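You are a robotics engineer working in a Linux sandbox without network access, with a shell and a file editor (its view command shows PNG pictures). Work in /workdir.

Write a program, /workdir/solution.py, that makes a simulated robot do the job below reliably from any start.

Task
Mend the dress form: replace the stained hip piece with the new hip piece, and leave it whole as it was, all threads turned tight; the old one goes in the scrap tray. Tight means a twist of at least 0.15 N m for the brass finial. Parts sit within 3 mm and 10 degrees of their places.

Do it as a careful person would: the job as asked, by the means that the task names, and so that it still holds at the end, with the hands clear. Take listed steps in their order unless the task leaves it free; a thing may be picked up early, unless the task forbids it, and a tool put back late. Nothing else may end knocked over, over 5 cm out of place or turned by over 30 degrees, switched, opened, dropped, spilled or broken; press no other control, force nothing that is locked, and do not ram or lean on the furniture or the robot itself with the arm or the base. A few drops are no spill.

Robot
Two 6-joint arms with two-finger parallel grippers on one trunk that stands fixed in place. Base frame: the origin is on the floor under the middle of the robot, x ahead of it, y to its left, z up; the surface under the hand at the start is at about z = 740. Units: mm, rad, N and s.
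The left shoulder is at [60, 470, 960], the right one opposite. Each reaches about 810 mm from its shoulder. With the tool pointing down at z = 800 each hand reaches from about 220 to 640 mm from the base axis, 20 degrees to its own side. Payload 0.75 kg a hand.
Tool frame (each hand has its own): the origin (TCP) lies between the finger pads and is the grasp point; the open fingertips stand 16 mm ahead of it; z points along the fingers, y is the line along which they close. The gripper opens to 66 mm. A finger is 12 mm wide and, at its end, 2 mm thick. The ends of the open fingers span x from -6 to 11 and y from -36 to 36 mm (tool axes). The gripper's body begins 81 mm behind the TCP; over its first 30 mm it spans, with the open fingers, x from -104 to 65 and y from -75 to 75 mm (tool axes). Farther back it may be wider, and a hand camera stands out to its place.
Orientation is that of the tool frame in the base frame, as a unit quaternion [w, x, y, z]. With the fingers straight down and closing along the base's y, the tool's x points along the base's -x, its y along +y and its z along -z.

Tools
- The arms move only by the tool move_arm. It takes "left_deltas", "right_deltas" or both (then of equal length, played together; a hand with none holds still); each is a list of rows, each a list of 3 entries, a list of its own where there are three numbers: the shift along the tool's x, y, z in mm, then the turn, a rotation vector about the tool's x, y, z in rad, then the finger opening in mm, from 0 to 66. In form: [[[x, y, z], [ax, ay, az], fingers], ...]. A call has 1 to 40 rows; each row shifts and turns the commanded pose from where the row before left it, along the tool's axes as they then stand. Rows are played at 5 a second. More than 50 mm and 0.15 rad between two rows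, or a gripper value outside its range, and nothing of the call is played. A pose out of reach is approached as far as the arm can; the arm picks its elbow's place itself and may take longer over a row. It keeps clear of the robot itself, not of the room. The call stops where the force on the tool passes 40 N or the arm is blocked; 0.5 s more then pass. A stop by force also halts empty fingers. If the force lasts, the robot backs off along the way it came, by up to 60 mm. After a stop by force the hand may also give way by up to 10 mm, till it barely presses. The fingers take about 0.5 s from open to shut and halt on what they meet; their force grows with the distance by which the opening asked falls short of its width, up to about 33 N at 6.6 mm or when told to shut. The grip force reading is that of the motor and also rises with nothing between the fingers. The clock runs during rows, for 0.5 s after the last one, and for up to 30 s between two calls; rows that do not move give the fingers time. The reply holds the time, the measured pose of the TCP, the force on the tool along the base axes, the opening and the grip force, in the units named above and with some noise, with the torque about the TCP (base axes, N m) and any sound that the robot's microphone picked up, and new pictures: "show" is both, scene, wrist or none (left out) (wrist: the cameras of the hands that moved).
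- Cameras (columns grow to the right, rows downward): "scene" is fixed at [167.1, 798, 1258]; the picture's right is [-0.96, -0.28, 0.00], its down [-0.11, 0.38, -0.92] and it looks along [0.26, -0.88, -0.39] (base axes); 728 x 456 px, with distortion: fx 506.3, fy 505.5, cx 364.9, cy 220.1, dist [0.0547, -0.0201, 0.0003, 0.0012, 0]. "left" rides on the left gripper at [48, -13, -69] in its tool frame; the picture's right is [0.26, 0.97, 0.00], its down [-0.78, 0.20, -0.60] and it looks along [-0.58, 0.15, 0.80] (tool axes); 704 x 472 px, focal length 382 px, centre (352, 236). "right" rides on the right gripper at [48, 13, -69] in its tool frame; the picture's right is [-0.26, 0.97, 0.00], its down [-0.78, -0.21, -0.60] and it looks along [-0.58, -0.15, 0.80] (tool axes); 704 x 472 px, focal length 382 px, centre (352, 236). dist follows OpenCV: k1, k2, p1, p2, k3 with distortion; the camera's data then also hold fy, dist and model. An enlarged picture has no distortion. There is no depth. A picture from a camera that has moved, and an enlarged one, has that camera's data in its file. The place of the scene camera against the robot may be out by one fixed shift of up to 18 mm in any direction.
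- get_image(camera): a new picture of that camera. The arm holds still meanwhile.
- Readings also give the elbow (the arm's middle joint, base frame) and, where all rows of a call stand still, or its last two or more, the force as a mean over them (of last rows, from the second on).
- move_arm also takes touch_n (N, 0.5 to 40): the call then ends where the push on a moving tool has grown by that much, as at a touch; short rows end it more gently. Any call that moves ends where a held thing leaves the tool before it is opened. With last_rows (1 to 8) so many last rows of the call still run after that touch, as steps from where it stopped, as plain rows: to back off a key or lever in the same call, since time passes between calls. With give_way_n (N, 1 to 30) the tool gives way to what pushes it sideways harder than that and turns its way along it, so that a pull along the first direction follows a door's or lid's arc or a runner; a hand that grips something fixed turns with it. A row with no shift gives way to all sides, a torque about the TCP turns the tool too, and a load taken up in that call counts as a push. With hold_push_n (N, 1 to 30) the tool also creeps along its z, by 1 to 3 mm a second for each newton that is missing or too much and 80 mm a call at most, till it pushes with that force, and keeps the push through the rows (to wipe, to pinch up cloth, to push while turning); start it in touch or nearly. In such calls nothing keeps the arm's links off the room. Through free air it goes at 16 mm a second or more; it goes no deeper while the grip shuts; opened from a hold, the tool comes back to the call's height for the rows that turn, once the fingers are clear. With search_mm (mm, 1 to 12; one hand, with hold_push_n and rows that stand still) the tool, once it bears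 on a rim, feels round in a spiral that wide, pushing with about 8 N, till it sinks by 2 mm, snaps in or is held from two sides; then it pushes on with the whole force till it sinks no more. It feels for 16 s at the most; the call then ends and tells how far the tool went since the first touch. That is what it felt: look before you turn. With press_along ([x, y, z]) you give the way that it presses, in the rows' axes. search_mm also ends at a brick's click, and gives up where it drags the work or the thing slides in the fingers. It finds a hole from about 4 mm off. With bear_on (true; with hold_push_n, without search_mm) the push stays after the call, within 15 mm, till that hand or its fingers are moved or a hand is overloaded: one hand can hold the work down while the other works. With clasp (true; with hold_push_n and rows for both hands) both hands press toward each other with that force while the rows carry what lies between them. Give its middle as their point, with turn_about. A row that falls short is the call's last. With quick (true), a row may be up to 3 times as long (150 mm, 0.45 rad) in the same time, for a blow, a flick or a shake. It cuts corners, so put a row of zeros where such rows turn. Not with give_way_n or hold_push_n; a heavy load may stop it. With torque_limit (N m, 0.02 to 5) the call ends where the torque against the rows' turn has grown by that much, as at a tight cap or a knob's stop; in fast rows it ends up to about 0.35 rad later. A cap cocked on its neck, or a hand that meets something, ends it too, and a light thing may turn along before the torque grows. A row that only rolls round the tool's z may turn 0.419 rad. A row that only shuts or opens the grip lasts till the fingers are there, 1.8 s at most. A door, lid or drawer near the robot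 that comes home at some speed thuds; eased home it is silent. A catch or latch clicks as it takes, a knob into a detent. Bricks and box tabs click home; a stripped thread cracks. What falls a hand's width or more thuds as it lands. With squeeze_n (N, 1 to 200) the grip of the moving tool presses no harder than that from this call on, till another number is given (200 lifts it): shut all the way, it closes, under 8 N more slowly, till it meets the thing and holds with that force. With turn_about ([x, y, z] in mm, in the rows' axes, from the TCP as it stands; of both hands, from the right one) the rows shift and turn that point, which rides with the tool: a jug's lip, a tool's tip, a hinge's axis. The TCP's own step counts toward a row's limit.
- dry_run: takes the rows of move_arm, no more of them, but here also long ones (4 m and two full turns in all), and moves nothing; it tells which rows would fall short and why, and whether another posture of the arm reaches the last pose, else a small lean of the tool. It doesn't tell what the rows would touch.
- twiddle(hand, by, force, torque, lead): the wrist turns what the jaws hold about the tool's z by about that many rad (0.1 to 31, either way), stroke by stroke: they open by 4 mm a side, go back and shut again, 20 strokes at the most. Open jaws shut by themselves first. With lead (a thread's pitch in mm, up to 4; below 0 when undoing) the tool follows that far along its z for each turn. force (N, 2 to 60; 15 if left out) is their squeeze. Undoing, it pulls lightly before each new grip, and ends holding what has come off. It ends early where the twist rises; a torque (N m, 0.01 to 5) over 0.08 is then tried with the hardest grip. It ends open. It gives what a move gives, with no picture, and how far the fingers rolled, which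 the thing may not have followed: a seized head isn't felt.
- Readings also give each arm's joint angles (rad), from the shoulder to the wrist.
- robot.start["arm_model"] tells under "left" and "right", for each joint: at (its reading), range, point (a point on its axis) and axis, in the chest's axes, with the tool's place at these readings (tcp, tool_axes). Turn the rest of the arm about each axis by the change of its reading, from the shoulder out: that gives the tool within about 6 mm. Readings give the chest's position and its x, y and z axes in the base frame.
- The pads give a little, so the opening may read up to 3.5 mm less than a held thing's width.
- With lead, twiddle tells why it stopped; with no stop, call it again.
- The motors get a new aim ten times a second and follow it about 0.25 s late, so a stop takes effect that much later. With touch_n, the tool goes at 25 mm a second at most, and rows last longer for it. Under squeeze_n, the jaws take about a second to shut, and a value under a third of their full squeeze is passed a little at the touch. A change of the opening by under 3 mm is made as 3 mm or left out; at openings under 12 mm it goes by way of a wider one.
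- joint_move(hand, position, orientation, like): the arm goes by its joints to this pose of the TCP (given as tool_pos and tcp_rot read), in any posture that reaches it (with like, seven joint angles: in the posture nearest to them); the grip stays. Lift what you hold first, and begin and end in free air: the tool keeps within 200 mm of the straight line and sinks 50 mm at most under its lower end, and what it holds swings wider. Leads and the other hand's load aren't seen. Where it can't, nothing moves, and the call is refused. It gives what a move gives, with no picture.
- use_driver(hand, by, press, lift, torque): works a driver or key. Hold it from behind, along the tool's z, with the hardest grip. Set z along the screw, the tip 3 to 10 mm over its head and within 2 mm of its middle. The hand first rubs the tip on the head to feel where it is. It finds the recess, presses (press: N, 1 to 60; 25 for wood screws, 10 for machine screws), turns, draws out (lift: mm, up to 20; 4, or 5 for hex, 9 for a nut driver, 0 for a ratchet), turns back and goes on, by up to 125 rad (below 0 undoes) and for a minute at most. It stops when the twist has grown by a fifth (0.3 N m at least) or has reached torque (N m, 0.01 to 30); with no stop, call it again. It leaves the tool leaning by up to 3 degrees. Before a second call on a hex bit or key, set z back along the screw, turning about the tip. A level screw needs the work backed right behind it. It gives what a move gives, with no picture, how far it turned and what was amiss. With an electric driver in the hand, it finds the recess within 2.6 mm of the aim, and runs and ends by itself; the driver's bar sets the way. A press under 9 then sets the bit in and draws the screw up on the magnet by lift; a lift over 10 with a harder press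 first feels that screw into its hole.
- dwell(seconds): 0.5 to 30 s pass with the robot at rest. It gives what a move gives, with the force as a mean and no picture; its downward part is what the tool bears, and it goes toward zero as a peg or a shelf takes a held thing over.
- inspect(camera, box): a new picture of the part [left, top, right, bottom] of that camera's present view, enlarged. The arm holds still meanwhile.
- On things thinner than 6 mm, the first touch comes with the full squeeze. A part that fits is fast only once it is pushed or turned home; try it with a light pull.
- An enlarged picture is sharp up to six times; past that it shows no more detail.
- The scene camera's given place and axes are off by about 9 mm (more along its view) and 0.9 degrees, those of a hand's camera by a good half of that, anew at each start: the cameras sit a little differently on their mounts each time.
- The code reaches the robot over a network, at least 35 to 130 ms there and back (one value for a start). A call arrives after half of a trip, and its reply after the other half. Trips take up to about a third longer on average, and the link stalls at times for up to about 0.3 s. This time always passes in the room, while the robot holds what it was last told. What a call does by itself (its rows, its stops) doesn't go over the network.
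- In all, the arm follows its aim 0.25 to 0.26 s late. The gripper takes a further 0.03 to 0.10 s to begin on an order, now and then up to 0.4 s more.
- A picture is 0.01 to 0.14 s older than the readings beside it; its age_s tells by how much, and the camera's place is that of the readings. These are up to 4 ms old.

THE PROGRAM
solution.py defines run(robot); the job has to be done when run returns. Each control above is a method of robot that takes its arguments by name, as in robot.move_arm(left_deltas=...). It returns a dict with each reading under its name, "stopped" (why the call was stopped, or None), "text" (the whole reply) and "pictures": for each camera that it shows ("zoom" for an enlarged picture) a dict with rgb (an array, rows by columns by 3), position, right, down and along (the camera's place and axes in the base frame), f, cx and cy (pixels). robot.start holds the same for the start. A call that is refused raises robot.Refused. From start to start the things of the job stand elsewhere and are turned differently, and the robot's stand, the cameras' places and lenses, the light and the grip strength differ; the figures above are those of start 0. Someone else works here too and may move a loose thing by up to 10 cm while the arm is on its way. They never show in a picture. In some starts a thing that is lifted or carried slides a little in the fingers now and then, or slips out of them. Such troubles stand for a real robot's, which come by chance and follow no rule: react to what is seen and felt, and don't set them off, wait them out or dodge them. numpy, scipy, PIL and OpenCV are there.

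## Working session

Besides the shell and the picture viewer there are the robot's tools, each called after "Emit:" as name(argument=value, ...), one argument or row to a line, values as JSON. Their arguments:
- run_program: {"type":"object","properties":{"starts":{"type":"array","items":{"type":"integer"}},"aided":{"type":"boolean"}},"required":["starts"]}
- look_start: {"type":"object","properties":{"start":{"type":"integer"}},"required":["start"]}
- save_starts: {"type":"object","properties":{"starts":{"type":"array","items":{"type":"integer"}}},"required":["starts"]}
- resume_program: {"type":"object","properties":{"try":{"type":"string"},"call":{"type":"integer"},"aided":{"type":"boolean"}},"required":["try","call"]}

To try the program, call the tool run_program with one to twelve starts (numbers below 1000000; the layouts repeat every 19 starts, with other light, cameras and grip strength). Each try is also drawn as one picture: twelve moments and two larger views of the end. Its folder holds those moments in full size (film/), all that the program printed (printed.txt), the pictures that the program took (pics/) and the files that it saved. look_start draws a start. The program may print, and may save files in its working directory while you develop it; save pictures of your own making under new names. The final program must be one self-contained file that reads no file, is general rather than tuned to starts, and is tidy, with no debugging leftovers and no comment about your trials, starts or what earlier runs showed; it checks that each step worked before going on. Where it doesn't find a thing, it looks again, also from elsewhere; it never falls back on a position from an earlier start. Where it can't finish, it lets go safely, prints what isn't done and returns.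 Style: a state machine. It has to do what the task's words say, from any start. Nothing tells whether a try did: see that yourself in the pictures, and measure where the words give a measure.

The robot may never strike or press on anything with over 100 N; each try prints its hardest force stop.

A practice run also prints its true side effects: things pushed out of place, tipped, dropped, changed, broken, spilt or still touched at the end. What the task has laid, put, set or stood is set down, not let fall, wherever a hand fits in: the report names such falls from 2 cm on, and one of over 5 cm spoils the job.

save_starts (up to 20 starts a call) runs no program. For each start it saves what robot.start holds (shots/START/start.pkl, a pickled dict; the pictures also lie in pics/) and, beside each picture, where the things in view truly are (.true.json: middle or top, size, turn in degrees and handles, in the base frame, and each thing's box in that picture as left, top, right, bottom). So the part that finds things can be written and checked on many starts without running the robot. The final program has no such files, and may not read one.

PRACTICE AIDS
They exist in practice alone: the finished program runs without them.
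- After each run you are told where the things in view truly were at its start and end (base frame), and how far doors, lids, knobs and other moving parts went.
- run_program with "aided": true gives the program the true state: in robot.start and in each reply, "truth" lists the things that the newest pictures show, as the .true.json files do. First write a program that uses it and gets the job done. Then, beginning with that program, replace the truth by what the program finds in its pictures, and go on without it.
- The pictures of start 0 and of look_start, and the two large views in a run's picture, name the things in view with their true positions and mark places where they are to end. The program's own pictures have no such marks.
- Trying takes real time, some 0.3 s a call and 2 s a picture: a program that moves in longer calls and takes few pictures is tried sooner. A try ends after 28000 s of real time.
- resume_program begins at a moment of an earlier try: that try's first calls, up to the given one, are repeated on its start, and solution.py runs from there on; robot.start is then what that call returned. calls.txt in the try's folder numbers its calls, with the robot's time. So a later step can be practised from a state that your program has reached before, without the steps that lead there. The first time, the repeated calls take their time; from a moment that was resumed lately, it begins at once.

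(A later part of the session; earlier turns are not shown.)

```bash
cd /workdir; python3 -c "
import json
for i in range(19):
    t=json.load(open(f'shots/{i}/pics/000_scene.true.json'))
    print(i)
    for x in (t if isinstance(t,list) else t.get('things',t)):
        print('   ',x)
" | head -200
```

```text
0
    {'name': 'dress form stand', 'centre': [465.0, 86.0, 851.0], 'size': [112.0, 112.0, 221.0], 'yaw': -110.0, 'tilt': 0, 'foot_top_z': [740.0, 961.0], 'box': [281, 299, 343, 338]}
    {'name': 'new hip piece', 'centre': [253.0, 279.0, 783.0], 'size': [81.0, 56.0, 62.0], 'yaw': -70.0, 'tilt': 0, 'foot_top_z': [752.0, 814.0], 'box': [383, 368, 426, 441]}
    {'name': 'bust piece', 'centre': [463.0, 86.0, 894.0], 'size': [74.0, 47.0, 88.0], 'yaw': -110.0, 'tilt': 0, 'foot_top_z': [850.0, 938.0], 'box': [292, 223, 330, 274]}
    {'name': 'oak neck ring', 'centre': [465.0, 86.0, 943.0], 'size': [31.0, 31.0, 10.0], 'yaw': -110.0, 'tilt': 0, 'foot_top_z': [938.0, 948.0], 'box': [301, 213, 320, 225]}
    {'name': 'brass finial', 'centre': [465.0, 86.0, 964.0], 'size': [25.0, 25.0, 32.0], 'yaw': -110.0, 'tilt': 0, 'foot_top_z': [948.0, 980.0], 'box': [302, 198, 317, 218]}
    {'name': 'stained hip piece', 'centre': [465.0, 86.0, 819.0], 'size': [81.0, 56.0, 62.0], 'yaw': -110.0, 'tilt': 0, 'foot_top_z': [788.0, 850.0], 'box': [292, 266, 332, 309]}
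    {'name': 'form scrap', 'top': [357.0, -320.0, 744.0], 'size': [164.0, 164.0], 'yaw': -91.0}
    {'name': 'spare part board', 'centre': [293.0, 277.0, 746.0], 'size': [150.0, 160.0, 12.0], 'yaw': -68.0, 'tilt': 0, 'foot_top_z': [740.0, 752.0], 'box': [318, 372, 445, 459]}
    {'name': 'scrap tray', 'centre': [357.0, -320.0, 757.0], 'size': [170.0, 170.0, 35.0], 'yaw': -91.0, 'tilt': 0, 'foot_top_z': [740.0, 775.0], 'box': [372, 210, 452, 257]}
1
    {'name': 'dress form stand', 'centre': [308.0, -106.0, 851.0], 'size': [112.0, 112.0, 221.0], 'yaw': -68.0, 'tilt': 0, 'foot_top_z': [740.0, 961.0], 'box': [318, 279, 375, 314]}
    {'name': 'new hip piece', 'centre': [354.0, 313.0, 777.0], 'size': [81.0, 56.0, 62.0], 'yaw': 20.0, 'tilt': 13, 'foot_top_z': [738.0, 816.0], 'box': [319, 181, 342, 209]}
    {'name': 'bust piece', 'centre': [306.0, -106.0, 894.0], 'size': [74.0, 47.0, 88.0], 'yaw': -68.0, 'tilt': 0, 'foot_top_z': [850.0, 938.0], 'box': [327, 209, 360, 257]}
    {'name': 'oak neck ring', 'centre': [308.0, -106.0, 943.0], 'size': [31.0, 31.0, 10.0], 'yaw': -69.0, 'tilt': 0, 'foot_top_z': [938.0, 948.0], 'box': [335, 200, 353, 211]}
    {'name': 'brass finial', 'centre': [308.0, -106.0, 964.0], 'size': [25.0, 25.0, 32.0], 'yaw': -68.0, 'tilt': 0, 'foot_top_z': [948.0, 980.0], 'box': [337, 186, 351, 205]}
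    {'name': 'stained hip piece', 'centre': [308.0, -106.0, 819.0], 'size': [81.0, 56.0, 62.0], 'yaw': -68.0, 'tilt': 0, 'foot_top_z': [788.0, 850.0], 'box': [329, 250, 363, 288]}
    {'name': 'form scrap', 'top': [336.0, -313.0, 744.0], 'size': [164.0, 164.0], 'yaw': -65.0}
    {'name': 'scrap tray', 'centre': [336.0, -313.0, 757.0], 'size': [170.0, 170.0, 35.0], 'yaw': -65.0, 'tilt': 0, 'foot_top_z': [740.0, 775.0], 'box': [318, 309, 463, 429]}
    {'name': 'spare part board', 'centre': [325.0, 213.0, 746.0], 'size': [150.0, 160.0, 12.0], 'yaw': -89.0, 'tilt': 0, 'foot_top_z': [740.0, 752.0], 'box': [294, 207, 366, 241]}
    {'name': 'dress form leaflet', 'centre': [660.0, -128.0, 873.0], 'size': [420.0, 193.0, 265.0], 'yaw': -81.0, 'tilt': 0, 'foot_top_z': [740.0, 1005.0], 'box': [424, 126, 662, 361]}
2
    {'name': 'dress form stand', 'centre': [367.0, 1.0, 851.0], 'size': [112.0, 112.0, 221.0], 'yaw': -23.0, 'tilt': 0, 'foot_top_z': [740.0, 961.0], 'box': [276, 312, 347, 348]}
    {'name': 'new hip piece', 'centre': [450.0, 221.0, 783.0], 'size': [81.0, 56.0, 62.0], 'yaw': 129.0, 'tilt': 0, 'foot_top_z': [752.0, 814.0], 'box': [330, 247, 345, 284]}
    {'name': 'bust piece', 'centre': [366.0, -1.0, 894.0], 'size': [74.0, 47.0, 88.0], 'yaw': -23.0, 'tilt': 0, 'foot_top_z': [850.0, 938.0], 'box': [284, 212, 338, 271]}
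    {'name': 'oak neck ring', 'centre': [367.0, 1.0, 943.0], 'size': [31.0, 31.0, 10.0], 'yaw': -23.0, 'tilt': 0, 'foot_top_z': [938.0, 948.0], 'box': [301, 203, 322, 213]}
    {'name': 'brass finial', 'centre': [367.0, 1.0, 964.0], 'size': [25.0, 25.0, 32.0], 'yaw': -23.0, 'tilt': 0, 'foot_top_z': [948.0, 980.0], 'box': [302, 184, 320, 206]}
    {'name': 'stained hip piece', 'centre': [367.0, 1.0, 819.0], 'size': [81.0, 56.0, 62.0], 'yaw': -23.0, 'tilt': 0, 'foot_top_z': [788.0, 850.0], 'box': [286, 268, 338, 312]}
    {'name': 'form scrap', 'top': [430.0, -207.0, 744.0], 'size': [164.0, 164.0], 'yaw': -90.0}
    {'name': 'spare part board', 'centre': [395.0, 268.0, 746.0], 'size': [150.0, 160.0, 12.0], 'yaw': -121.0, 'tilt': 0, 'foot_top_z': [740.0, 752.0], 'box': [240, 262, 293, 292]}
    {'name': 'scrap tray', 'centre': [430.0, -207.0, 757.0], 'size': [170.0, 170.0, 35.0], 'yaw': -90.0, 'tilt': 0, 'foot_top_z': [740.0, 775.0], 'box': [321, 333, 491, 437]}
3
    {'name': 'dress form stand', 'centre': [428.0, -58.0, 851.0], 'size': [112.0, 112.0, 221.0], 'yaw': -35.0, 'tilt': 0, 'foot_top_z': [740.0, 961.0], 'box': [334, 272, 388, 301]}
    {'name': 'new hip piece', 'centre': [502.0, 256.0, 783.0], 'size': [81.0, 56.0, 62.0], 'yaw': -180.0, 'tilt': 0, 'foot_top_z': [752.0, 814.0], 'box': [310, 207, 342, 238]}
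    {'name': 'bust piece', 'centre': [427.0, -59.0, 894.0], 'size': [74.0, 47.0, 88.0], 'yaw': -35.0, 'tilt': 0, 'foot_top_z': [850.0, 938.0], 'box': [341, 199, 382, 243]}
    {'name': 'oak neck ring', 'centre': [428.0, -58.0, 943.0], 'size': [31.0, 31.0, 10.0], 'yaw': -35.0, 'tilt': 0, 'foot_top_z': [938.0, 948.0], 'box': [353, 193, 369, 201]}
    {'name': 'brass finial', 'centre': [428.0, -58.0, 964.0], 'size': [25.0, 25.0, 32.0], 'yaw': -35.0, 'tilt': 0, 'foot_top_z': [948.0, 980.0], 'box': [355, 178, 367, 195]}
    {'name': 'stained hip piece', 'centre': [428.0, -58.0, 819.0], 'size': [81.0, 56.0, 62.0], 'yaw': -35.0, 'tilt': 0, 'foot_top_z': [788.0, 850.0], 'box': [342, 241, 382, 273]}
    {'name': 'form scrap', 'top': [393.0, -287.0, 744.0], 'size': [164.0, 164.0], 'yaw': -125.0}
    {'name': 'scrap tray', 'centre': [393.0, -287.0, 757.0], 'size': [170.0, 170.0, 35.0], 'yaw': -125.0, 'tilt': 0, 'foot_top_z': [740.0, 775.0], 'box': [357, 301, 461, 370]}
    {'name': 'spare part board', 'centre': [443.0, 246.0, 746.0], 'size': [150.0, 160.0, 12.0], 'yaw': -71.0, 'tilt': 0, 'foot_top_z': [740.0, 752.0], 'box': [280, 224, 347, 258]}
4
    {'name': 'dress form stand', 'centre': [379.0, 38.0, 851.0], 'size': [112.0, 112.0, 221.0], 'yaw': -90.0, 'tilt': 0, 'foot_top_z': [740.0, 961.0], 'box': [316, 265, 366, 291]}
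    {'name': 'new hip piece', 'centre': [372.0, 314.0, 783.0], 'size': [81.0, 56.0, 62.0], 'yaw': -94.0, 'tilt': 0, 'foot_top_z': [752.0, 814.0], 'box': [291, 210, 313, 241]}
    {'name': 'bust piece', 'centre': [377.0, 38.0, 894.0], 'size': [74.0, 47.0, 88.0], 'yaw': -90.0, 'tilt': 0, 'foot_top_z': [850.0, 938.0], 'box': [325, 198, 351, 239]}
    {'name': 'oak neck ring', 'centre': [379.0, 38.0, 943.0], 'size': [31.0, 31.0, 10.0], 'yaw': -90.0, 'tilt': 0, 'foot_top_z': [938.0, 948.0], 'box': [332, 192, 347, 199]}
    {'name': 'brass finial', 'centre': [379.0, 38.0, 964.0], 'size': [25.0, 25.0, 32.0], 'yaw': -90.0, 'tilt': 0, 'foot_top_z': [948.0, 980.0], 'box': [333, 179, 345, 194]}
    {'name': 'stained hip piece', 'centre': [379.0, 38.0, 819.0], 'size': [81.0, 56.0, 62.0], 'yaw': -90.0, 'tilt': 0, 'foot_top_z': [788.0, 850.0], 'box': [327, 235, 354, 268]}
    {'name': 'form scrap', 'top': [418.0, -364.0, 744.0], 'size': [164.0, 164.0], 'yaw': -109.0}
    {'name': 'spare part board', 'centre': [392.0, 321.0, 746.0], 'size': [150.0, 160.0, 12.0], 'yaw': -97.0, 'tilt': 0, 'foot_top_z': [740.0, 752.0], 'box': [275, 223, 330, 250]}
5
    {'name': 'dress form stand', 'centre': [395.0, 8.0, 851.0], 'size': [112.0, 112.0, 221.0], 'yaw': -141.0, 'tilt': 0, 'foot_top_z': [740.0, 961.0], 'box': [367, 265, 419, 292]}
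    {'name': 'new hip piece', 'centre': [337.0, 273.0, 777.0], 'size': [81.0, 56.0, 62.0], 'yaw': -130.0, 'tilt': 10, 'foot_top_z': [738.0, 817.0], 'box': [321, 307, 367, 352]}
    {'name': 'bust piece', 'centre': [394.0, 10.0, 894.0], 'size': [74.0, 47.0, 88.0], 'yaw': -141.0, 'tilt': 0, 'foot_top_z': [850.0, 938.0], 'box': [375, 197, 414, 238]}
    {'name': 'oak neck ring', 'centre': [395.0, 8.0, 943.0], 'size': [31.0, 31.0, 10.0], 'yaw': -141.0, 'tilt': 0, 'foot_top_z': [938.0, 948.0], 'box': [387, 189, 402, 199]}
    {'name': 'brass finial', 'centre': [395.0, 8.0, 964.0], 'size': [25.0, 25.0, 32.0], 'yaw': -141.0, 'tilt': 0, 'foot_top_z': [948.0, 980.0], 'box': [389, 176, 402, 193]}
    {'name': 'stained hip piece', 'centre': [395.0, 8.0, 819.0], 'size': [81.0, 56.0, 62.0], 'yaw': -141.0, 'tilt': 0, 'foot_top_z': [788.0, 850.0], 'box': [375, 236, 413, 267]}
    {'name': 'form scrap', 'top': [406.0, -232.0, 744.0], 'size': [164.0, 164.0], 'yaw': -89.0}
    {'name': 'spare part board', 'centre': [354.0, 376.0, 746.0], 'size': [150.0, 160.0, 12.0], 'yaw': -97.0, 'tilt': 0, 'foot_top_z': [740.0, 752.0], 'box': [236, 332, 367, 413]}
    {'name': 'scrap tray', 'centre': [406.0, -232.0, 757.0], 'size': [170.0, 170.0, 35.0], 'yaw': -89.0, 'tilt': 0, 'foot_top_z': [740.0, 775.0], 'box': [407, 216, 484, 259]}
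6
    {'name': 'dress form stand', 'centre': [292.0, 72.0, 851.0], 'size': [112.0, 112.0, 221.0], 'yaw': -96.0, 'tilt': 0, 'foot_top_z': [740.0, 961.0], 'box': [308, 266, 341, 285]}
    {'name': 'new hip piece', 'centre': [350.0, 273.0, 783.0], 'size': [81.0, 56.0, 62.0], 'yaw': 51.0, 'tilt': 0, 'foot_top_z': [752.0, 814.0], 'box': [301, 228, 316, 253]}
    {'name': 'bust piece', 'centre': [290.0, 72.0, 894.0], 'size': [74.0, 47.0, 88.0], 'yaw': -96.0, 'tilt': 0, 'foot_top_z': [850.0, 938.0], 'box': [312, 212, 333, 245]}
    {'name': 'oak neck ring', 'centre': [292.0, 72.0, 943.0], 'size': [31.0, 31.0, 10.0], 'yaw': -96.0, 'tilt': 0, 'foot_top_z': [938.0, 948.0], 'box': [317, 207, 328, 213]}
    {'name': 'brass finial', 'centre': [292.0, 72.0, 964.0], 'size': [25.0, 25.0, 32.0], 'yaw': -96.0, 'tilt': 0, 'foot_top_z': [948.0, 980.0], 'box': [318, 197, 327, 209]}
    {'name': 'stained hip piece', 'centre': [292.0, 72.0, 819.0], 'size': [81.0, 56.0, 62.0], 'yaw': -96.0, 'tilt': 0, 'foot_top_z': [788.0, 850.0], 'box': [313, 242, 337, 267]}
    {'name': 'form scrap', 'top': [414.0, -304.0, 744.0], 'size': [164.0, 164.0], 'yaw': -52.0}
    {'name': 'spare part board', 'centre': [384.0, 303.0, 746.0], 'size': [150.0, 160.0, 12.0], 'yaw': -85.0, 'tilt': 0, 'foot_top_z': [740.0, 752.0], 'box': [282, 238, 342, 259]}
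7
    {'name': 'dress form stand', 'centre': [406.0, -79.0, 851.0], 'size': [112.0, 112.0, 221.0], 'yaw': -112.0, 'tilt': 0, 'foot_top_z': [740.0, 961.0], 'box': [341, 282, 393, 308]}
    {'name': 'new hip piece', 'centre': [370.0, 302.0, 776.0], 'size': [81.0, 56.0, 62.0], 'yaw': 155.0, 'tilt': 12, 'foot_top_z': [739.0, 814.0], 'box': [311, 352, 358, 407]}
    {'name': 'bust piece', 'centre': [404.0, -79.0, 894.0], 'size': [74.0, 47.0, 88.0], 'yaw': -112.0, 'tilt': 0, 'foot_top_z': [850.0, 938.0], 'box': [352, 212, 382, 254]}
    {'name': 'oak neck ring', 'centre': [406.0, -79.0, 943.0], 'size': [31.0, 31.0, 10.0], 'yaw': -112.0, 'tilt': 0, 'foot_top_z': [938.0, 948.0], 'box': [358, 204, 373, 213]}
    {'name': 'brass finial', 'centre': [406.0, -79.0, 964.0], 'size': [25.0, 25.0, 32.0], 'yaw': -112.0, 'tilt': 0, 'foot_top_z': [948.0, 980.0], 'box': [360, 190, 372, 207]}
    {'name': 'stained hip piece', 'centre': [406.0, -79.0, 819.0], 'size': [81.0, 56.0, 62.0], 'yaw': -112.0, 'tilt': 0, 'foot_top_z': [788.0, 850.0], 'box': [351, 250, 382, 284]}
    {'name': 'form scrap', 'top': [372.0, -385.0, 744.0], 'size': [164.0, 164.0], 'yaw': -70.0}
    {'name': 'spare part board', 'centre': [333.0, 205.0, 746.0], 'size': [150.0, 160.0, 12.0], 'yaw': -107.0, 'tilt': 0, 'foot_top_z': [740.0, 752.0], 'box': [306, 335, 431, 402]}
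    {'name': 'scrap tray', 'centre': [372.0, -385.0, 757.0], 'size': [170.0, 170.0, 35.0], 'yaw': -70.0, 'tilt': 0, 'foot_top_z': [740.0, 775.0], 'box': [377, 228, 446, 264]}
8
    {'name': 'dress form stand', 'centre': [477.0, 82.0, 851.0], 'size': [112.0, 112.0, 221.0], 'yaw': -91.0, 'tilt': 0, 'foot_top_z': [740.0, 961.0], 'box': [332, 328, 392, 358]}
    {'name': 'new hip piece', 'centre': [505.0, 249.0, 783.0], 'size': [81.0, 56.0, 62.0], 'yaw': 137.0, 'tilt': 0, 'foot_top_z': [752.0, 814.0], 'box': [287, 331, 324, 382]}
    {'name': 'bust piece', 'centre': [475.0, 82.0, 894.0], 'size': [74.0, 47.0, 88.0], 'yaw': -91.0, 'tilt': 0, 'foot_top_z': [850.0, 938.0], 'box': [348, 246, 380, 295]}
    {'name': 'oak neck ring', 'centre': [477.0, 82.0, 943.0], 'size': [31.0, 31.0, 10.0], 'yaw': -91.0, 'tilt': 0, 'foot_top_z': [938.0, 948.0], 'box': [354, 239, 371, 247]}
    {'name': 'brass finial', 'centre': [477.0, 82.0, 964.0], 'size': [25.0, 25.0, 32.0], 'yaw': -91.0, 'tilt': 0, 'foot_top_z': [948.0, 980.0], 'box': [355, 223, 369, 241]}
    {'name': 'stained hip piece', 'centre': [477.0, 82.0, 819.0], 'size': [81.0, 56.0, 62.0], 'yaw': -91.0, 'tilt': 0, 'foot_top_z': [788.0, 850.0], 'box': [345, 291, 379, 330]}
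    {'name': 'form scrap', 'top': [411.0, -316.0, 744.0], 'size': [164.0, 164.0], 'yaw': -65.0}
9
    {'name': 'dress form stand', 'centre': [467.0, 98.0, 851.0], 'size': [112.0, 112.0, 221.0], 'yaw': -46.0, 'tilt': 0, 'foot_top_z': [740.0, 961.0], 'box': [365, 317, 433, 354]}
    {'name': 'new hip piece', 'centre': [408.0, 313.0, 780.0], 'size': [81.0, 56.0, 62.0], 'yaw': 47.0, 'tilt': 18, 'foot_top_z': [736.0, 824.0], 'box': [261, 273, 297, 323]}
    {'name': 'bust piece', 'centre': [465.0, 96.0, 894.0], 'size': [74.0, 47.0, 88.0], 'yaw': -46.0, 'tilt': 0, 'foot_top_z': [850.0, 938.0], 'box': [376, 223, 427, 280]}
    {'name': 'oak neck ring', 'centre': [467.0, 98.0, 943.0], 'size': [31.0, 31.0, 10.0], 'yaw': -46.0, 'tilt': 0, 'foot_top_z': [938.0, 948.0], 'box': [392, 215, 412, 225]}
    {'name': 'brass finial', 'centre': [467.0, 98.0, 964.0], 'size': [25.0, 25.0, 32.0], 'yaw': -46.0, 'tilt': 0, 'foot_top_z': [948.0, 980.0], 'box': [395, 196, 411, 218]}
    {'name': 'stained hip piece', 'centre': [467.0, 98.0, 819.0], 'size': [81.0, 56.0, 62.0], 'yaw': -46.0, 'tilt': 0, 'foot_top_z': [788.0, 850.0], 'box': [375, 277, 425, 319]}
    {'name': 'form scrap', 'top': [372.0, -131.0, 744.0], 'size': [164.0, 164.0], 'yaw': -100.0}
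    {'name': 'scrap tray', 'centre': [372.0, -131.0, 757.0], 'size': [170.0, 170.0, 35.0], 'yaw': -100.0, 'tilt': 0, 'foot_top_z': [740.0, 775.0], 'box': [415, 349, 601, 460]}
    {'name': 'spare part board', 'centre': [339.0, 386.0, 746.0], 'size': [150.0, 160.0, 12.0], 'yaw': -77.0, 'tilt': 0, 'foot_top_z': [740.0, 752.0], 'box': [178, 292, 267, 338]}
10
    {'name': 'dress form stand', 'centre': [475.0, 115.0, 851.0], 'size': [112.0, 112.0, 221.0], 'yaw': -72.0, 'tilt': 0, 'foot_top_z': [740.0, 961.0], 'box': [216, 338, 293, 379]}
    {'name': 'new hip piece', 'centre': [388.0, 283.0, 783.0], 'size': [81.0, 56.0, 62.0], 'yaw': 11.0, 'tilt': 0, 'foot_top_z': [752.0, 814.0], 'box': [129, 358, 187, 431]}
    {'name': 'bust piece', 'centre': [473.0, 115.0, 894.0], 'size': [74.0, 47.0, 88.0], 'yaw': -72.0, 'tilt': 0, 'foot_top_z': [850.0, 938.0], 'box': [228, 234, 276, 298]}
    {'name': 'oak neck ring', 'centre': [475.0, 115.0, 943.0], 'size': [31.0, 31.0, 10.0], 'yaw': -72.0, 'tilt': 0, 'foot_top_z': [938.0, 948.0], 'box': [241, 225, 263, 236]}
    {'name': 'brass finial', 'centre': [475.0, 115.0, 964.0], 'size': [25.0, 25.0, 32.0], 'yaw': -72.0, 'tilt': 0, 'foot_top_z': [948.0, 980.0], 'box': [242, 203, 261, 228]}
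    {'name': 'stained hip piece', 'centre': [475.0, 115.0, 819.0], 'size': [81.0, 56.0, 62.0], 'yaw': -72.0, 'tilt': 0, 'foot_top_z': [788.0, 850.0], 'box': [228, 291, 280, 343]}
    {'name': 'form scrap', 'top': [414.0, -263.0, 744.0], 'size': [164.0, 164.0], 'yaw': -64.0}
    {'name': 'spare part board', 'centre': [447.0, 321.0, 746.0], 'size': [150.0, 160.0, 12.0], 'yaw': -104.0, 'tilt': 0, 'foot_top_z': [740.0, 752.0], 'box': [72, 372, 182, 450]}
    {'name': 'scrap tray', 'centre': [414.0, -263.0, 757.0], 'size': [170.0, 170.0, 35.0], 'yaw': -64.0, 'tilt': 0, 'foot_top_z': [740.0, 775.0], 'box': [407, 282, 531, 347]}
11
    {'name': 'dress form stand', 'centre': [398.0, 25.0, 851.0], 'size': [112.0, 112.0, 221.0], 'yaw': -131.0, 'tilt': 0, 'foot_top_z': [740.0, 961.0], 'box': [345, 252, 362, 267]}
    {'name': 'new hip piece', 'centre': [469.0, 287.0, 778.0], 'size': [81.0, 56.0, 62.0], 'yaw': 22.0, 'tilt': 19, 'foot_top_z': [740.0, 817.0], 'box': [284, 265, 309, 287]}
    {'name': 'bust piece', 'centre': [397.0, 26.0, 894.0], 'size': [74.0, 47.0, 88.0], 'yaw': -131.0, 'tilt': 0, 'foot_top_z': [850.0, 938.0], 'box': [348, 210, 362, 236]}
    {'name': 'brass finial', 'centre': [398.0, 25.0, 964.0], 'size': [25.0, 25.0, 32.0], 'yaw': -131.0, 'tilt': 0, 'foot_top_z': [948.0, 980.0], 'box': [357, 198, 361, 208]}
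    {'name': 'stained hip piece', 'centre': [398.0, 25.0, 819.0], 'size': [81.0, 56.0, 62.0], 'yaw': -131.0, 'tilt': 0, 'foot_top_z': [788.0, 850.0], 'box': [349, 234, 362, 253]}
    {'name': 'form scrap', 'top': [444.0, -201.0, 744.0], 'size': [164.0, 164.0], 'yaw': -64.0}
    {'name': 'scrap tray', 'centre': [444.0, -201.0, 757.0], 'size': [170.0, 170.0, 35.0], 'yaw': -64.0, 'tilt': 0, 'foot_top_z': [740.0, 775.0], 'box': [378, 221, 408, 247]}
    {'name': 'spare part board', 'centre': [411.0, 393.0, 746.0], 'size': [150.0, 160.0, 12.0], 'yaw': -107.0, 'tilt': 0, 'foot_top_z': [740.0, 752.0], 'box': [256, 286, 325, 322]}
12
    {'name': 'dress form stand', 'centre': [294.0, 181.0, 851.0], 'size': [112.0, 112.0, 221.0], 'yaw': -86.0, 'tilt': 0, 'foot_top_z': [740.0, 961.0], 'box': [325, 244, 375, 272]}
    {'name': 'new hip piece', 'centre': [355.0, 376.0, 783.0], 'size': [81.0, 56.0, 62.0], 'yaw': 111.0, 'tilt': 0, 'foot_top_z': [752.0, 814.0], 'box': [358, 194, 382, 226]}
    {'name': 'bust piece', 'centre': [292.0, 181.0, 894.0], 'size': [74.0, 47.0, 88.0], 'yaw': -86.0, 'tilt': 0, 'foot_top_z': [850.0, 938.0], 'box': [334, 179, 358, 221]}
    {'name': 'oak neck ring', 'centre': [294.0, 181.0, 943.0], 'size': [31.0, 31.0, 10.0], 'yaw': -86.0, 'tilt': 0, 'foot_top_z': [938.0, 948.0], 'box': [340, 172, 355, 180]}
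    {'name': 'brass finial', 'centre': [294.0, 181.0, 964.0], 'size': [25.0, 25.0, 32.0], 'yaw': -86.0, 'tilt': 0, 'foot_top_z': [948.0, 980.0], 'box': [341, 158, 353, 174]}
    {'name': 'stained hip piece', 'centre': [294.0, 181.0, 819.0], 'size': [81.0, 56.0, 62.0], 'yaw': -86.0, 'tilt': 0, 'foot_top_z': [788.0, 850.0], 'box': [336, 218, 362, 250]}
    {'name': 'form scrap', 'top': [310.0, -179.0, 744.0], 'size': [164.0, 164.0], 'yaw': -127.0}
    {'name': 'spare part board', 'centre': [373.0, 439.0, 746.0], 'size': [150.0, 160.0, 12.0], 'yaw': -108.0, 'tilt': 0, 'foot_top_z': [740.0, 752.0], 'box': [337, 199, 404, 227]}
13
    {'name': 'dress form stand', 'centre': [304.0, 55.0, 851.0], 'size': [112.0, 112.0, 221.0], 'yaw': -41.0, 'tilt': 0, 'foot_top_z': [740.0, 961.0], 'box': [355, 336, 394, 352]}
    {'name': 'new hip piece', 'centre': [320.0, 382.0, 777.0], 'size': [81.0, 56.0, 62.0], 'yaw': -164.0, 'tilt': 12, 'foot_top_z': [737.0, 817.0], 'box': [265, 285, 293, 312]}
    {'name': 'bust piece', 'centre': [302.0, 53.0, 894.0], 'size': [74.0, 47.0, 88.0], 'yaw': -41.0, 'tilt': 0, 'foot_top_z': [850.0, 938.0], 'box': [349, 262, 388, 306]}
    {'name': 'oak neck ring', 'centre': [304.0, 55.0, 943.0], 'size': [31.0, 31.0, 10.0], 'yaw': -41.0, 'tilt': 0, 'foot_top_z': [938.0, 948.0], 'box': [361, 257, 377, 264]}
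    {'name': 'brass finial', 'centre': [304.0, 55.0, 964.0], 'size': [25.0, 25.0, 32.0], 'yaw': -41.0, 'tilt': 0, 'foot_top_z': [948.0, 980.0], 'box': [362, 242, 375, 258]}
    {'name': 'stained hip piece', 'centre': [304.0, 55.0, 819.0], 'size': [81.0, 56.0, 62.0], 'yaw': -41.0, 'tilt': 0, 'foot_top_z': [788.0, 850.0], 'box': [348, 303, 387, 336]}
    {'name': 'form scrap', 'top': [394.0, -291.0, 744.0], 'size': [164.0, 164.0], 'yaw': -91.0}
    {'name': 'spare part board', 'centre': [313.0, 278.0, 746.0], 'size': [150.0, 160.0, 12.0], 'yaw': -110.0, 'tilt': 0, 'foot_top_z': [740.0, 752.0], 'box': [290, 307, 347, 331]}
    {'name': 'scrap tray', 'centre': [394.0, -291.0, 757.0], 'size': [170.0, 170.0, 35.0], 'yaw': -91.0, 'tilt': 0, 'foot_top_z': [740.0, 775.0], 'box': [475, 362, 603, 401]}
14
    {'name': 'dress form stand', 'centre': [479.0, 67.0, 851.0], 'size': [112.0, 112.0, 221.0], 'yaw': -112.0, 'tilt': 0, 'foot_top_z': [740.0, 961.0], 'box': [381, 286, 434, 312]}
    {'name': 'new hip piece', 'centre': [349.0, 294.0, 781.0], 'size': [81.0, 56.0, 62.0], 'yaw': 16.0, 'tilt': 17, 'foot_top_z': [740.0, 823.0], 'box': [317, 238, 351, 273]}
    {'name': 'bust piece', 'centre': [477.0, 68.0, 894.0], 'size': [74.0, 47.0, 88.0], 'yaw': -112.0, 'tilt': 0, 'foot_top_z': [850.0, 938.0], 'box': [393, 212, 419, 257]}
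    {'name': 'oak neck ring', 'centre': [479.0, 67.0, 943.0], 'size': [31.0, 31.0, 10.0], 'yaw': -112.0, 'tilt': 0, 'foot_top_z': [938.0, 948.0], 'box': [401, 205, 417, 213]}
    {'name': 'brass finial', 'centre': [479.0, 67.0, 964.0], 'size': [25.0, 25.0, 32.0], 'yaw': -112.0, 'tilt': 0, 'foot_top_z': [948.0, 980.0], 'box': [402, 190, 415, 208]}
    {'name': 'stained hip piece', 'centre': [479.0, 67.0, 819.0], 'size': [81.0, 56.0, 62.0], 'yaw': -112.0, 'tilt': 0, 'foot_top_z': [788.0, 850.0], 'box': [393, 253, 422, 287]}
    {'name': 'form scrap', 'top': [341.0, -214.0, 744.0], 'size': [164.0, 164.0], 'yaw': -82.0}
    {'name': 'scrap tray', 'centre': [341.0, -214.0, 757.0], 'size': [170.0, 170.0, 35.0], 'yaw': -82.0, 'tilt': 0, 'foot_top_z': [740.0, 775.0], 'box': [306, 326, 433, 404]}
    {'name': 'spare part board', 'centre': [426.0, 337.0, 746.0], 'size': [150.0, 160.0, 12.0], 'yaw': -71.0, 'tilt': 0, 'foot_top_z': [740.0, 752.0], 'box': [337, 247, 397, 276]}
15
    {'name': 'dress form stand', 'centre': [482.0, 145.0, 851.0], 'size': [112.0, 112.0, 221.0], 'yaw': -81.0, 'tilt': 0, 'foot_top_z': [740.0, 961.0], 'box': [276, 300, 331, 325]}
    {'name': 'new hip piece', 'centre': [418.0, 456.0, 781.0], 'size': [81.0, 56.0, 62.0], 'yaw': -70.0, 'tilt': 16, 'foot_top_z': [739.0, 822.0], 'box': [189, 329, 231, 388]}
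    {'name': 'bust piece', 'centre': [480.0, 144.0, 894.0], 'size': [74.0, 47.0, 88.0], 'yaw': -81.0, 'tilt': 0, 'foot_top_z': [850.0, 938.0], 'box': [290, 223, 320, 268]}
    {'name': 'oak neck ring', 'centre': [482.0, 145.0, 943.0], 'size': [31.0, 31.0, 10.0], 'yaw': -81.0, 'tilt': 0, 'foot_top_z': [938.0, 948.0], 'box': [296, 217, 312, 224]}
    {'name': 'brass finial', 'centre': [482.0, 145.0, 964.0], 'size': [25.0, 25.0, 32.0], 'yaw': -81.0, 'tilt': 0, 'foot_top_z': [948.0, 980.0], 'box': [297, 202, 310, 218]}
    {'name': 'stained hip piece', 'centre': [482.0, 145.0, 819.0], 'size': [81.0, 56.0, 62.0], 'yaw': -81.0, 'tilt': 0, 'foot_top_z': [788.0, 850.0], 'box': [287, 265, 320, 300]}
    {'name': 'form scrap', 'top': [438.0, -192.0, 744.0], 'size': [164.0, 164.0], 'yaw': -71.0}
    {'name': 'spare part board', 'centre': [471.0, 388.0, 746.0], 'size': [150.0, 160.0, 12.0], 'yaw': -63.0, 'tilt': 0, 'foot_top_z': [740.0, 752.0], 'box': [154, 333, 275, 379]}
16
    {'name': 'dress form stand', 'centre': [502.0, 101.0, 851.0], 'size': [112.0, 112.0, 221.0], 'yaw': -124.0, 'tilt': 0, 'foot_top_z': [740.0, 961.0], 'box': [394, 237, 439, 265]}
    {'name': 'new hip piece', 'centre': [429.0, 426.0, 777.0], 'size': [81.0, 56.0, 62.0], 'yaw': -5.0, 'tilt': 15, 'foot_top_z': [739.0, 815.0], 'box': [376, 174, 402, 196]}
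    {'name': 'bust piece', 'centre': [501.0, 103.0, 894.0], 'size': [74.0, 47.0, 88.0], 'yaw': -124.0, 'tilt': 0, 'foot_top_z': [850.0, 938.0], 'box': [406, 181, 433, 220]}
    {'name': 'oak neck ring', 'centre': [502.0, 101.0, 943.0], 'size': [31.0, 31.0, 10.0], 'yaw': -124.0, 'tilt': 0, 'foot_top_z': [938.0, 948.0], 'box': [415, 175, 428, 184]}
    {'name': 'brass finial', 'centre': [502.0, 101.0, 964.0], 'size': [25.0, 25.0, 32.0], 'yaw': -124.0, 'tilt': 0, 'foot_top_z': [948.0, 980.0], 'box': [417, 163, 429, 179]}
    {'name': 'stained hip piece', 'centre': [502.0, 101.0, 819.0], 'size': [81.0, 56.0, 62.0], 'yaw': -124.0, 'tilt': 0, 'foot_top_z': [788.0, 850.0], 'box': [404, 214, 432, 245]}
    {'name': 'form scrap', 'top': [396.0, -251.0, 744.0], 'size': [164.0, 164.0], 'yaw': -52.0}
    {'name': 'scrap tray', 'centre': [396.0, -251.0, 757.0], 'size': [170.0, 170.0, 35.0], 'yaw': -52.0, 'tilt': 0, 'foot_top_z': [740.0, 775.0], 'box': [301, 303, 429, 412]}
    {'name': 'spare part board', 'centre': [447.0, 329.0, 746.0], 'size': [150.0, 160.0, 12.0], 'yaw': -91.0, 'tilt': 0, 'foot_top_z': [740.0, 752.0], 'box': [366, 195, 409, 223]}
17
    {'name': 'dress form stand', 'centre': [453.0, -52.0, 851.0], 'size': [112.0, 112.0, 221.0], 'yaw': -98.0, 'tilt': 0, 'foot_top_z': [740.0, 961.0], 'box': [263, 342, 342, 387]}
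    {'name': 'new hip piece', 'centre': [513.0, 203.0, 783.0], 'size': [81.0, 56.0, 62.0], 'yaw': -14.0, 'tilt': 0, 'foot_top_z': [752.0, 814.0], 'box': [78, 362, 134, 439]}
    {'name': 'bust piece', 'centre': [451.0, -52.0, 894.0], 'size': [74.0, 47.0, 88.0], 'yaw': -98.0, 'tilt': 0, 'foot_top_z': [850.0, 938.0], 'box': [273, 237, 327, 303]}
    {'name': 'oak neck ring', 'centre': [453.0, -52.0, 943.0], 'size': [31.0, 31.0, 10.0], 'yaw': -98.0, 'tilt': 0, 'foot_top_z': [938.0, 948.0], 'box': [288, 227, 312, 238]}
    {'name': 'brass finial', 'centre': [453.0, -52.0, 964.0], 'size': [25.0, 25.0, 32.0], 'yaw': -98.0, 'tilt': 0, 'foot_top_z': [948.0, 980.0], 'box': [290, 204, 309, 230]}
    {'name': 'stained hip piece', 'centre': [453.0, -52.0, 819.0], 'size': [81.0, 56.0, 62.0], 'yaw': -98.0, 'tilt': 0, 'foot_top_z': [788.0, 850.0], 'box': [274, 295, 330, 348]}
    {'name': 'form scrap', 'top': [398.0, -360.0, 744.0], 'size': [164.0, 164.0], 'yaw': -76.0}
    {'name': 'scrap tray', 'centre': [398.0, -360.0, 757.0], 'size': [170.0, 170.0, 35.0], 'yaw': -76.0, 'tilt': 0, 'foot_top_z': [740.0, 775.0], 'box': [394, 274, 520, 342]}
    {'name': 'spare part board', 'centre': [467.0, 247.0, 746.0], 'size': [150.0, 160.0, 12.0], 'yaw': -88.0, 'tilt': 0, 'foot_top_z': [740.0, 752.0], 'box': [16, 414, 191, 461]}
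18
    {'name': 'dress form stand', 'centre': [500.0, -94.0, 851.0], 'size': [112.0, 112.0, 221.0], 'yaw': -49.0, 'tilt': 0, 'foot_top_z': [740.0, 961.0], 'box': [335, 279, 390, 309]}
    {'name': 'new hip piece', 'centre': [503.0, 287.0, 778.0], 'size': [81.0, 56.0, 62.0], 'yaw': 31.0, 'tilt': 12, 'foot_top_z': [738.0, 819.0], 'box': [263, 212, 289, 240]}
    {'name': 'bust piece', 'centre': [498.0, -95.0, 894.0], 'size': [74.0, 47.0, 88.0], 'yaw': -49.0, 'tilt': 0, 'foot_top_z': [850.0, 938.0], 'box': [342, 207, 383, 251]}
    {'name': 'oak neck ring', 'centre': [500.0, -94.0, 943.0], 'size': [31.0, 31.0, 10.0], 'yaw': -49.0, 'tilt': 0, 'foot_top_z': [938.0, 948.0], 'box': [354, 200, 370, 208]}
    {'name': 'brass finial', 'centre': [500.0, -94.0, 964.0], 'size': [25.0, 25.0, 32.0], 'yaw': -49.0, 'tilt': 0, 'foot_top_z': [948.0, 980.0], 'box': [355, 184, 368, 203]}
    {'name': 'stained hip piece', 'centre': [500.0, -94.0, 819.0], 'size': [81.0, 56.0, 62.0], 'yaw': -49.0, 'tilt': 0, 'foot_top_z': [788.0, 850.0], 'box': [343, 248, 382, 282]}
    {'name': 'form scrap', 'top': [358.0, -342.0, 744.0], 'size': [164.0, 164.0], 'yaw': -92.0}
    {'name': 'scrap tray', 'centre': [358.0, -342.0, 757.0], 'size': [170.0, 170.0, 35.0], 'yaw': -92.0, 'tilt': 0, 'foot_top_z': [740.0, 775.0], 'box': [314, 328, 469, 450]}
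    {'name': 'spare part board', 'centre': [428.0, 217.0, 746.0], 'size': [150.0, 160.0, 12.0], 'yaw': -117.0, 'tilt': 0, 'foot_top_z': [740.0, 752.0], 'box': [226, 237, 297, 271]}
```

```bash
cd /workdir; mkdir -p v; cat > mont.py <<'E'
import sys, cv2, numpy as np
def mont(ims, cols, scale=1.0, labels=None):
    ims=[cv2.resize(i,None,fx=scale,fy=scale,interpolation=cv2.INTER_AREA if scale<1 else cv2.INTER_CUBIC) for i in ims]
    h=max(i.shape[0] for i in ims); w=max(i.shape[1] for i in ims)
    rows=(len(ims)+cols-1)//cols
    o=np.zeros((rows*h,cols*w,3),np.uint8)
    for k,i in enumerate(ims):
        o[k//cols*h:k//cols*h+i.shape[0],k%cols*w:k%cols*w+i.shape[1]]=i
        if labels: cv2.putText(o,str(labels[k]),(k%cols*w+4,k//cols*h+18),0,0.6,(0,255,255),2)
    return o
if __name__=='__main__':
    out,cols,scale=sys.argv[1],int(sys.argv[2]),float(sys.argv[3])
    fs=sys.argv[4:]
    cv2.imwrite(out,mont([cv2.imread(f) for f in fs],cols,scale,['/'.join([f.split('/')[-3] if f.count('/')>1 else '',f.split('/')[-1][:-4]]) for f in fs]))
E
python3 mont.py v/sc_a.jpg 3 0.85 shots/{1,2,3,4,5,6,7,8,9}/pics/000_scene.png; python3 mont.py v/sc_b.jpg 3 0.85 shots/{10,11,12,13,14,15,16,17,18}/pics/000_scene.png
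python3 -c "
import pickle
for i in range(19):
    s=pickle.load(open(f'shots/{i}/start.pkl','rb'))
    print(i,s['left_tool_pos'],s['right_tool_pos'],s['chest position'],s['pictures']['scene']['position'],s['pictures']['scene']['f'],s['pictures']['left']['f'],s['pictures']['right']['f'], s['arm_model']['left']['point'][1])
"
```

```text
0 [294.9, 197.9, 1136.0] [282.1, -60.2, 1097.5] [-0.0, -0.2, 960.2] [ 167.1  798.  1258. ] 506.3 382.0 382.0 [60.0, 470.0, 0.0]
1 [286.9, 40.2, 1097.0] [340.6, -243.2, 1098.6] [0.0, -0.0, 960.1] [ 164.8 -857.3 1288.7] 471.9 382.0 382.0 [60.0, 470.0, 0.0]
2 [314.1, 164.4, 1098.4] [268.1, -109.9, 1097.7] [-0.1, -0.1, 960.1] [ 152.6 -822.5 1120.4] 594.1 382.0 382.0 [60.0, 470.0, 0.0]
3 [278.9, 79.0, 1097.5] [309.3, -172.1, 1138.4] [0.0, -0.1, 960.0] [ -149.5 -1083.4  1273.8] 624.2 382.0 382.0 [60.0, 470.0, 0.0]
4 [307.4, 175.8, 1122.7] [279.1, -75.1, 1097.8] [0.1, 0.1, 960.1] [  -61.  -1189.3  1328.7] 624.2 382.0 382.0 [60.0, 470.0, 0.0]
5 [311.0, 170.1, 1098.5] [267.8, -107.9, 1126.7] [-0.0, 0.1, 959.9] [-217.9 1046.6 1367.5] 624.2 382.0 382.0 [60.0, 470.0, 0.0]
6 [308.0, 176.3, 1098.7] [283.2, -56.1, 1097.1] [-0.0, 0.0, 959.8] [ -489.8 -1367.8  1445.6] 624.2 382.0 382.0 [60.0, 470.0, 0.0]
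7 [279.3, 76.4, 1097.2] [294.1, -197.2, 1099.6] [-0.1, -0.0, 960.1] [ 102.7 1136.7 1288. ] 624.2 382.0 382.0 [60.0, 470.0, 0.0]
8 [297.4, 746.3, 1090.2] [283.0, -54.9, 1097.3] [0.1, 0.1, 960.1] [   6.6 1121.1 1186.2] 624.2 382.0 382.0 [60.0, 470.0, 0.0]
9 [295.7, 195.6, 1099.1] [279.8, -69.8, 1097.0] [0.1, 0.1, 960.1] [-256.7 -390.8 1146.9] 574.9 382.0 382.0 [60.0, 470.0, 0.0]
10 [291.9, 200.5, 1099.1] [285.3, -41.4, 1097.0] [0.0, -0.0, 960.0] [-303.   472.4 1138.6] 624.2 382.0 382.0 [60.0, 470.0, 0.0]
11 [299.7, 189.0, 1098.7] [278.5, -76.9, 1097.3] [0.0, -0.1, 959.9] [-733.9 1663.2 1674.1] 624.2 382.0 382.0 [60.0, 470.0, 0.0]
12 [269.2, 375.2, 1100.1] [300.4, -470.5, 1156.1] [-0.1, -0.0, 959.9] [ 244.1 -863.3 1289.4] 523.6 382.0 382.0 [60.0, 470.0, 0.0]
13 [340.8, 243.5, 1098.8] [280.9, -66.0, 1097.4] [-0.1, -0.0, 960.0] [-588.  -811.7 1255.5] 624.2 382.0 382.0 [60.0, 470.0, 0.0]
14 [308.6, 174.3, 1097.9] [270.1, -103.0, 1097.4] [-0.1, 0.1, 960.1] [  175.4 -1121.1  1232.9] 624.2 382.0 382.0 [60.0, 470.0, 0.0]
15 [412.2, 397.9, 1098.7] [300.4, -469.9, 1156.0] [-0.1, -0.0, 960.1] [-287.9 1085.6 1178.7] 624.2 382.0 382.0 [60.0, 470.0, 0.0]
16 [299.5, 189.9, 1098.6] [276.5, -81.8, 1098.0] [-0.0, -0.0, 960.1] [ 425.2 -795.8 1317.7] 426.3 382.0 382.0 [60.0, 470.0, 0.0]
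17 [281.1, 71.4, 1097.5] [311.9, -166.2, 1097.9] [-0.1, -0.1, 960.2] [-153.1  482.2 1160.9] 624.2 382.0 382.0 [60.0, 470.0, 0.0]
18 [283.8, 57.3, 1097.3] [292.6, -199.2, 1098.9] [0.0, -0.0, 960.0] [  -8.5 -772.5 1222. ] 474.0 382.0 382.0 [60.0, 470.0, 0.0]
```

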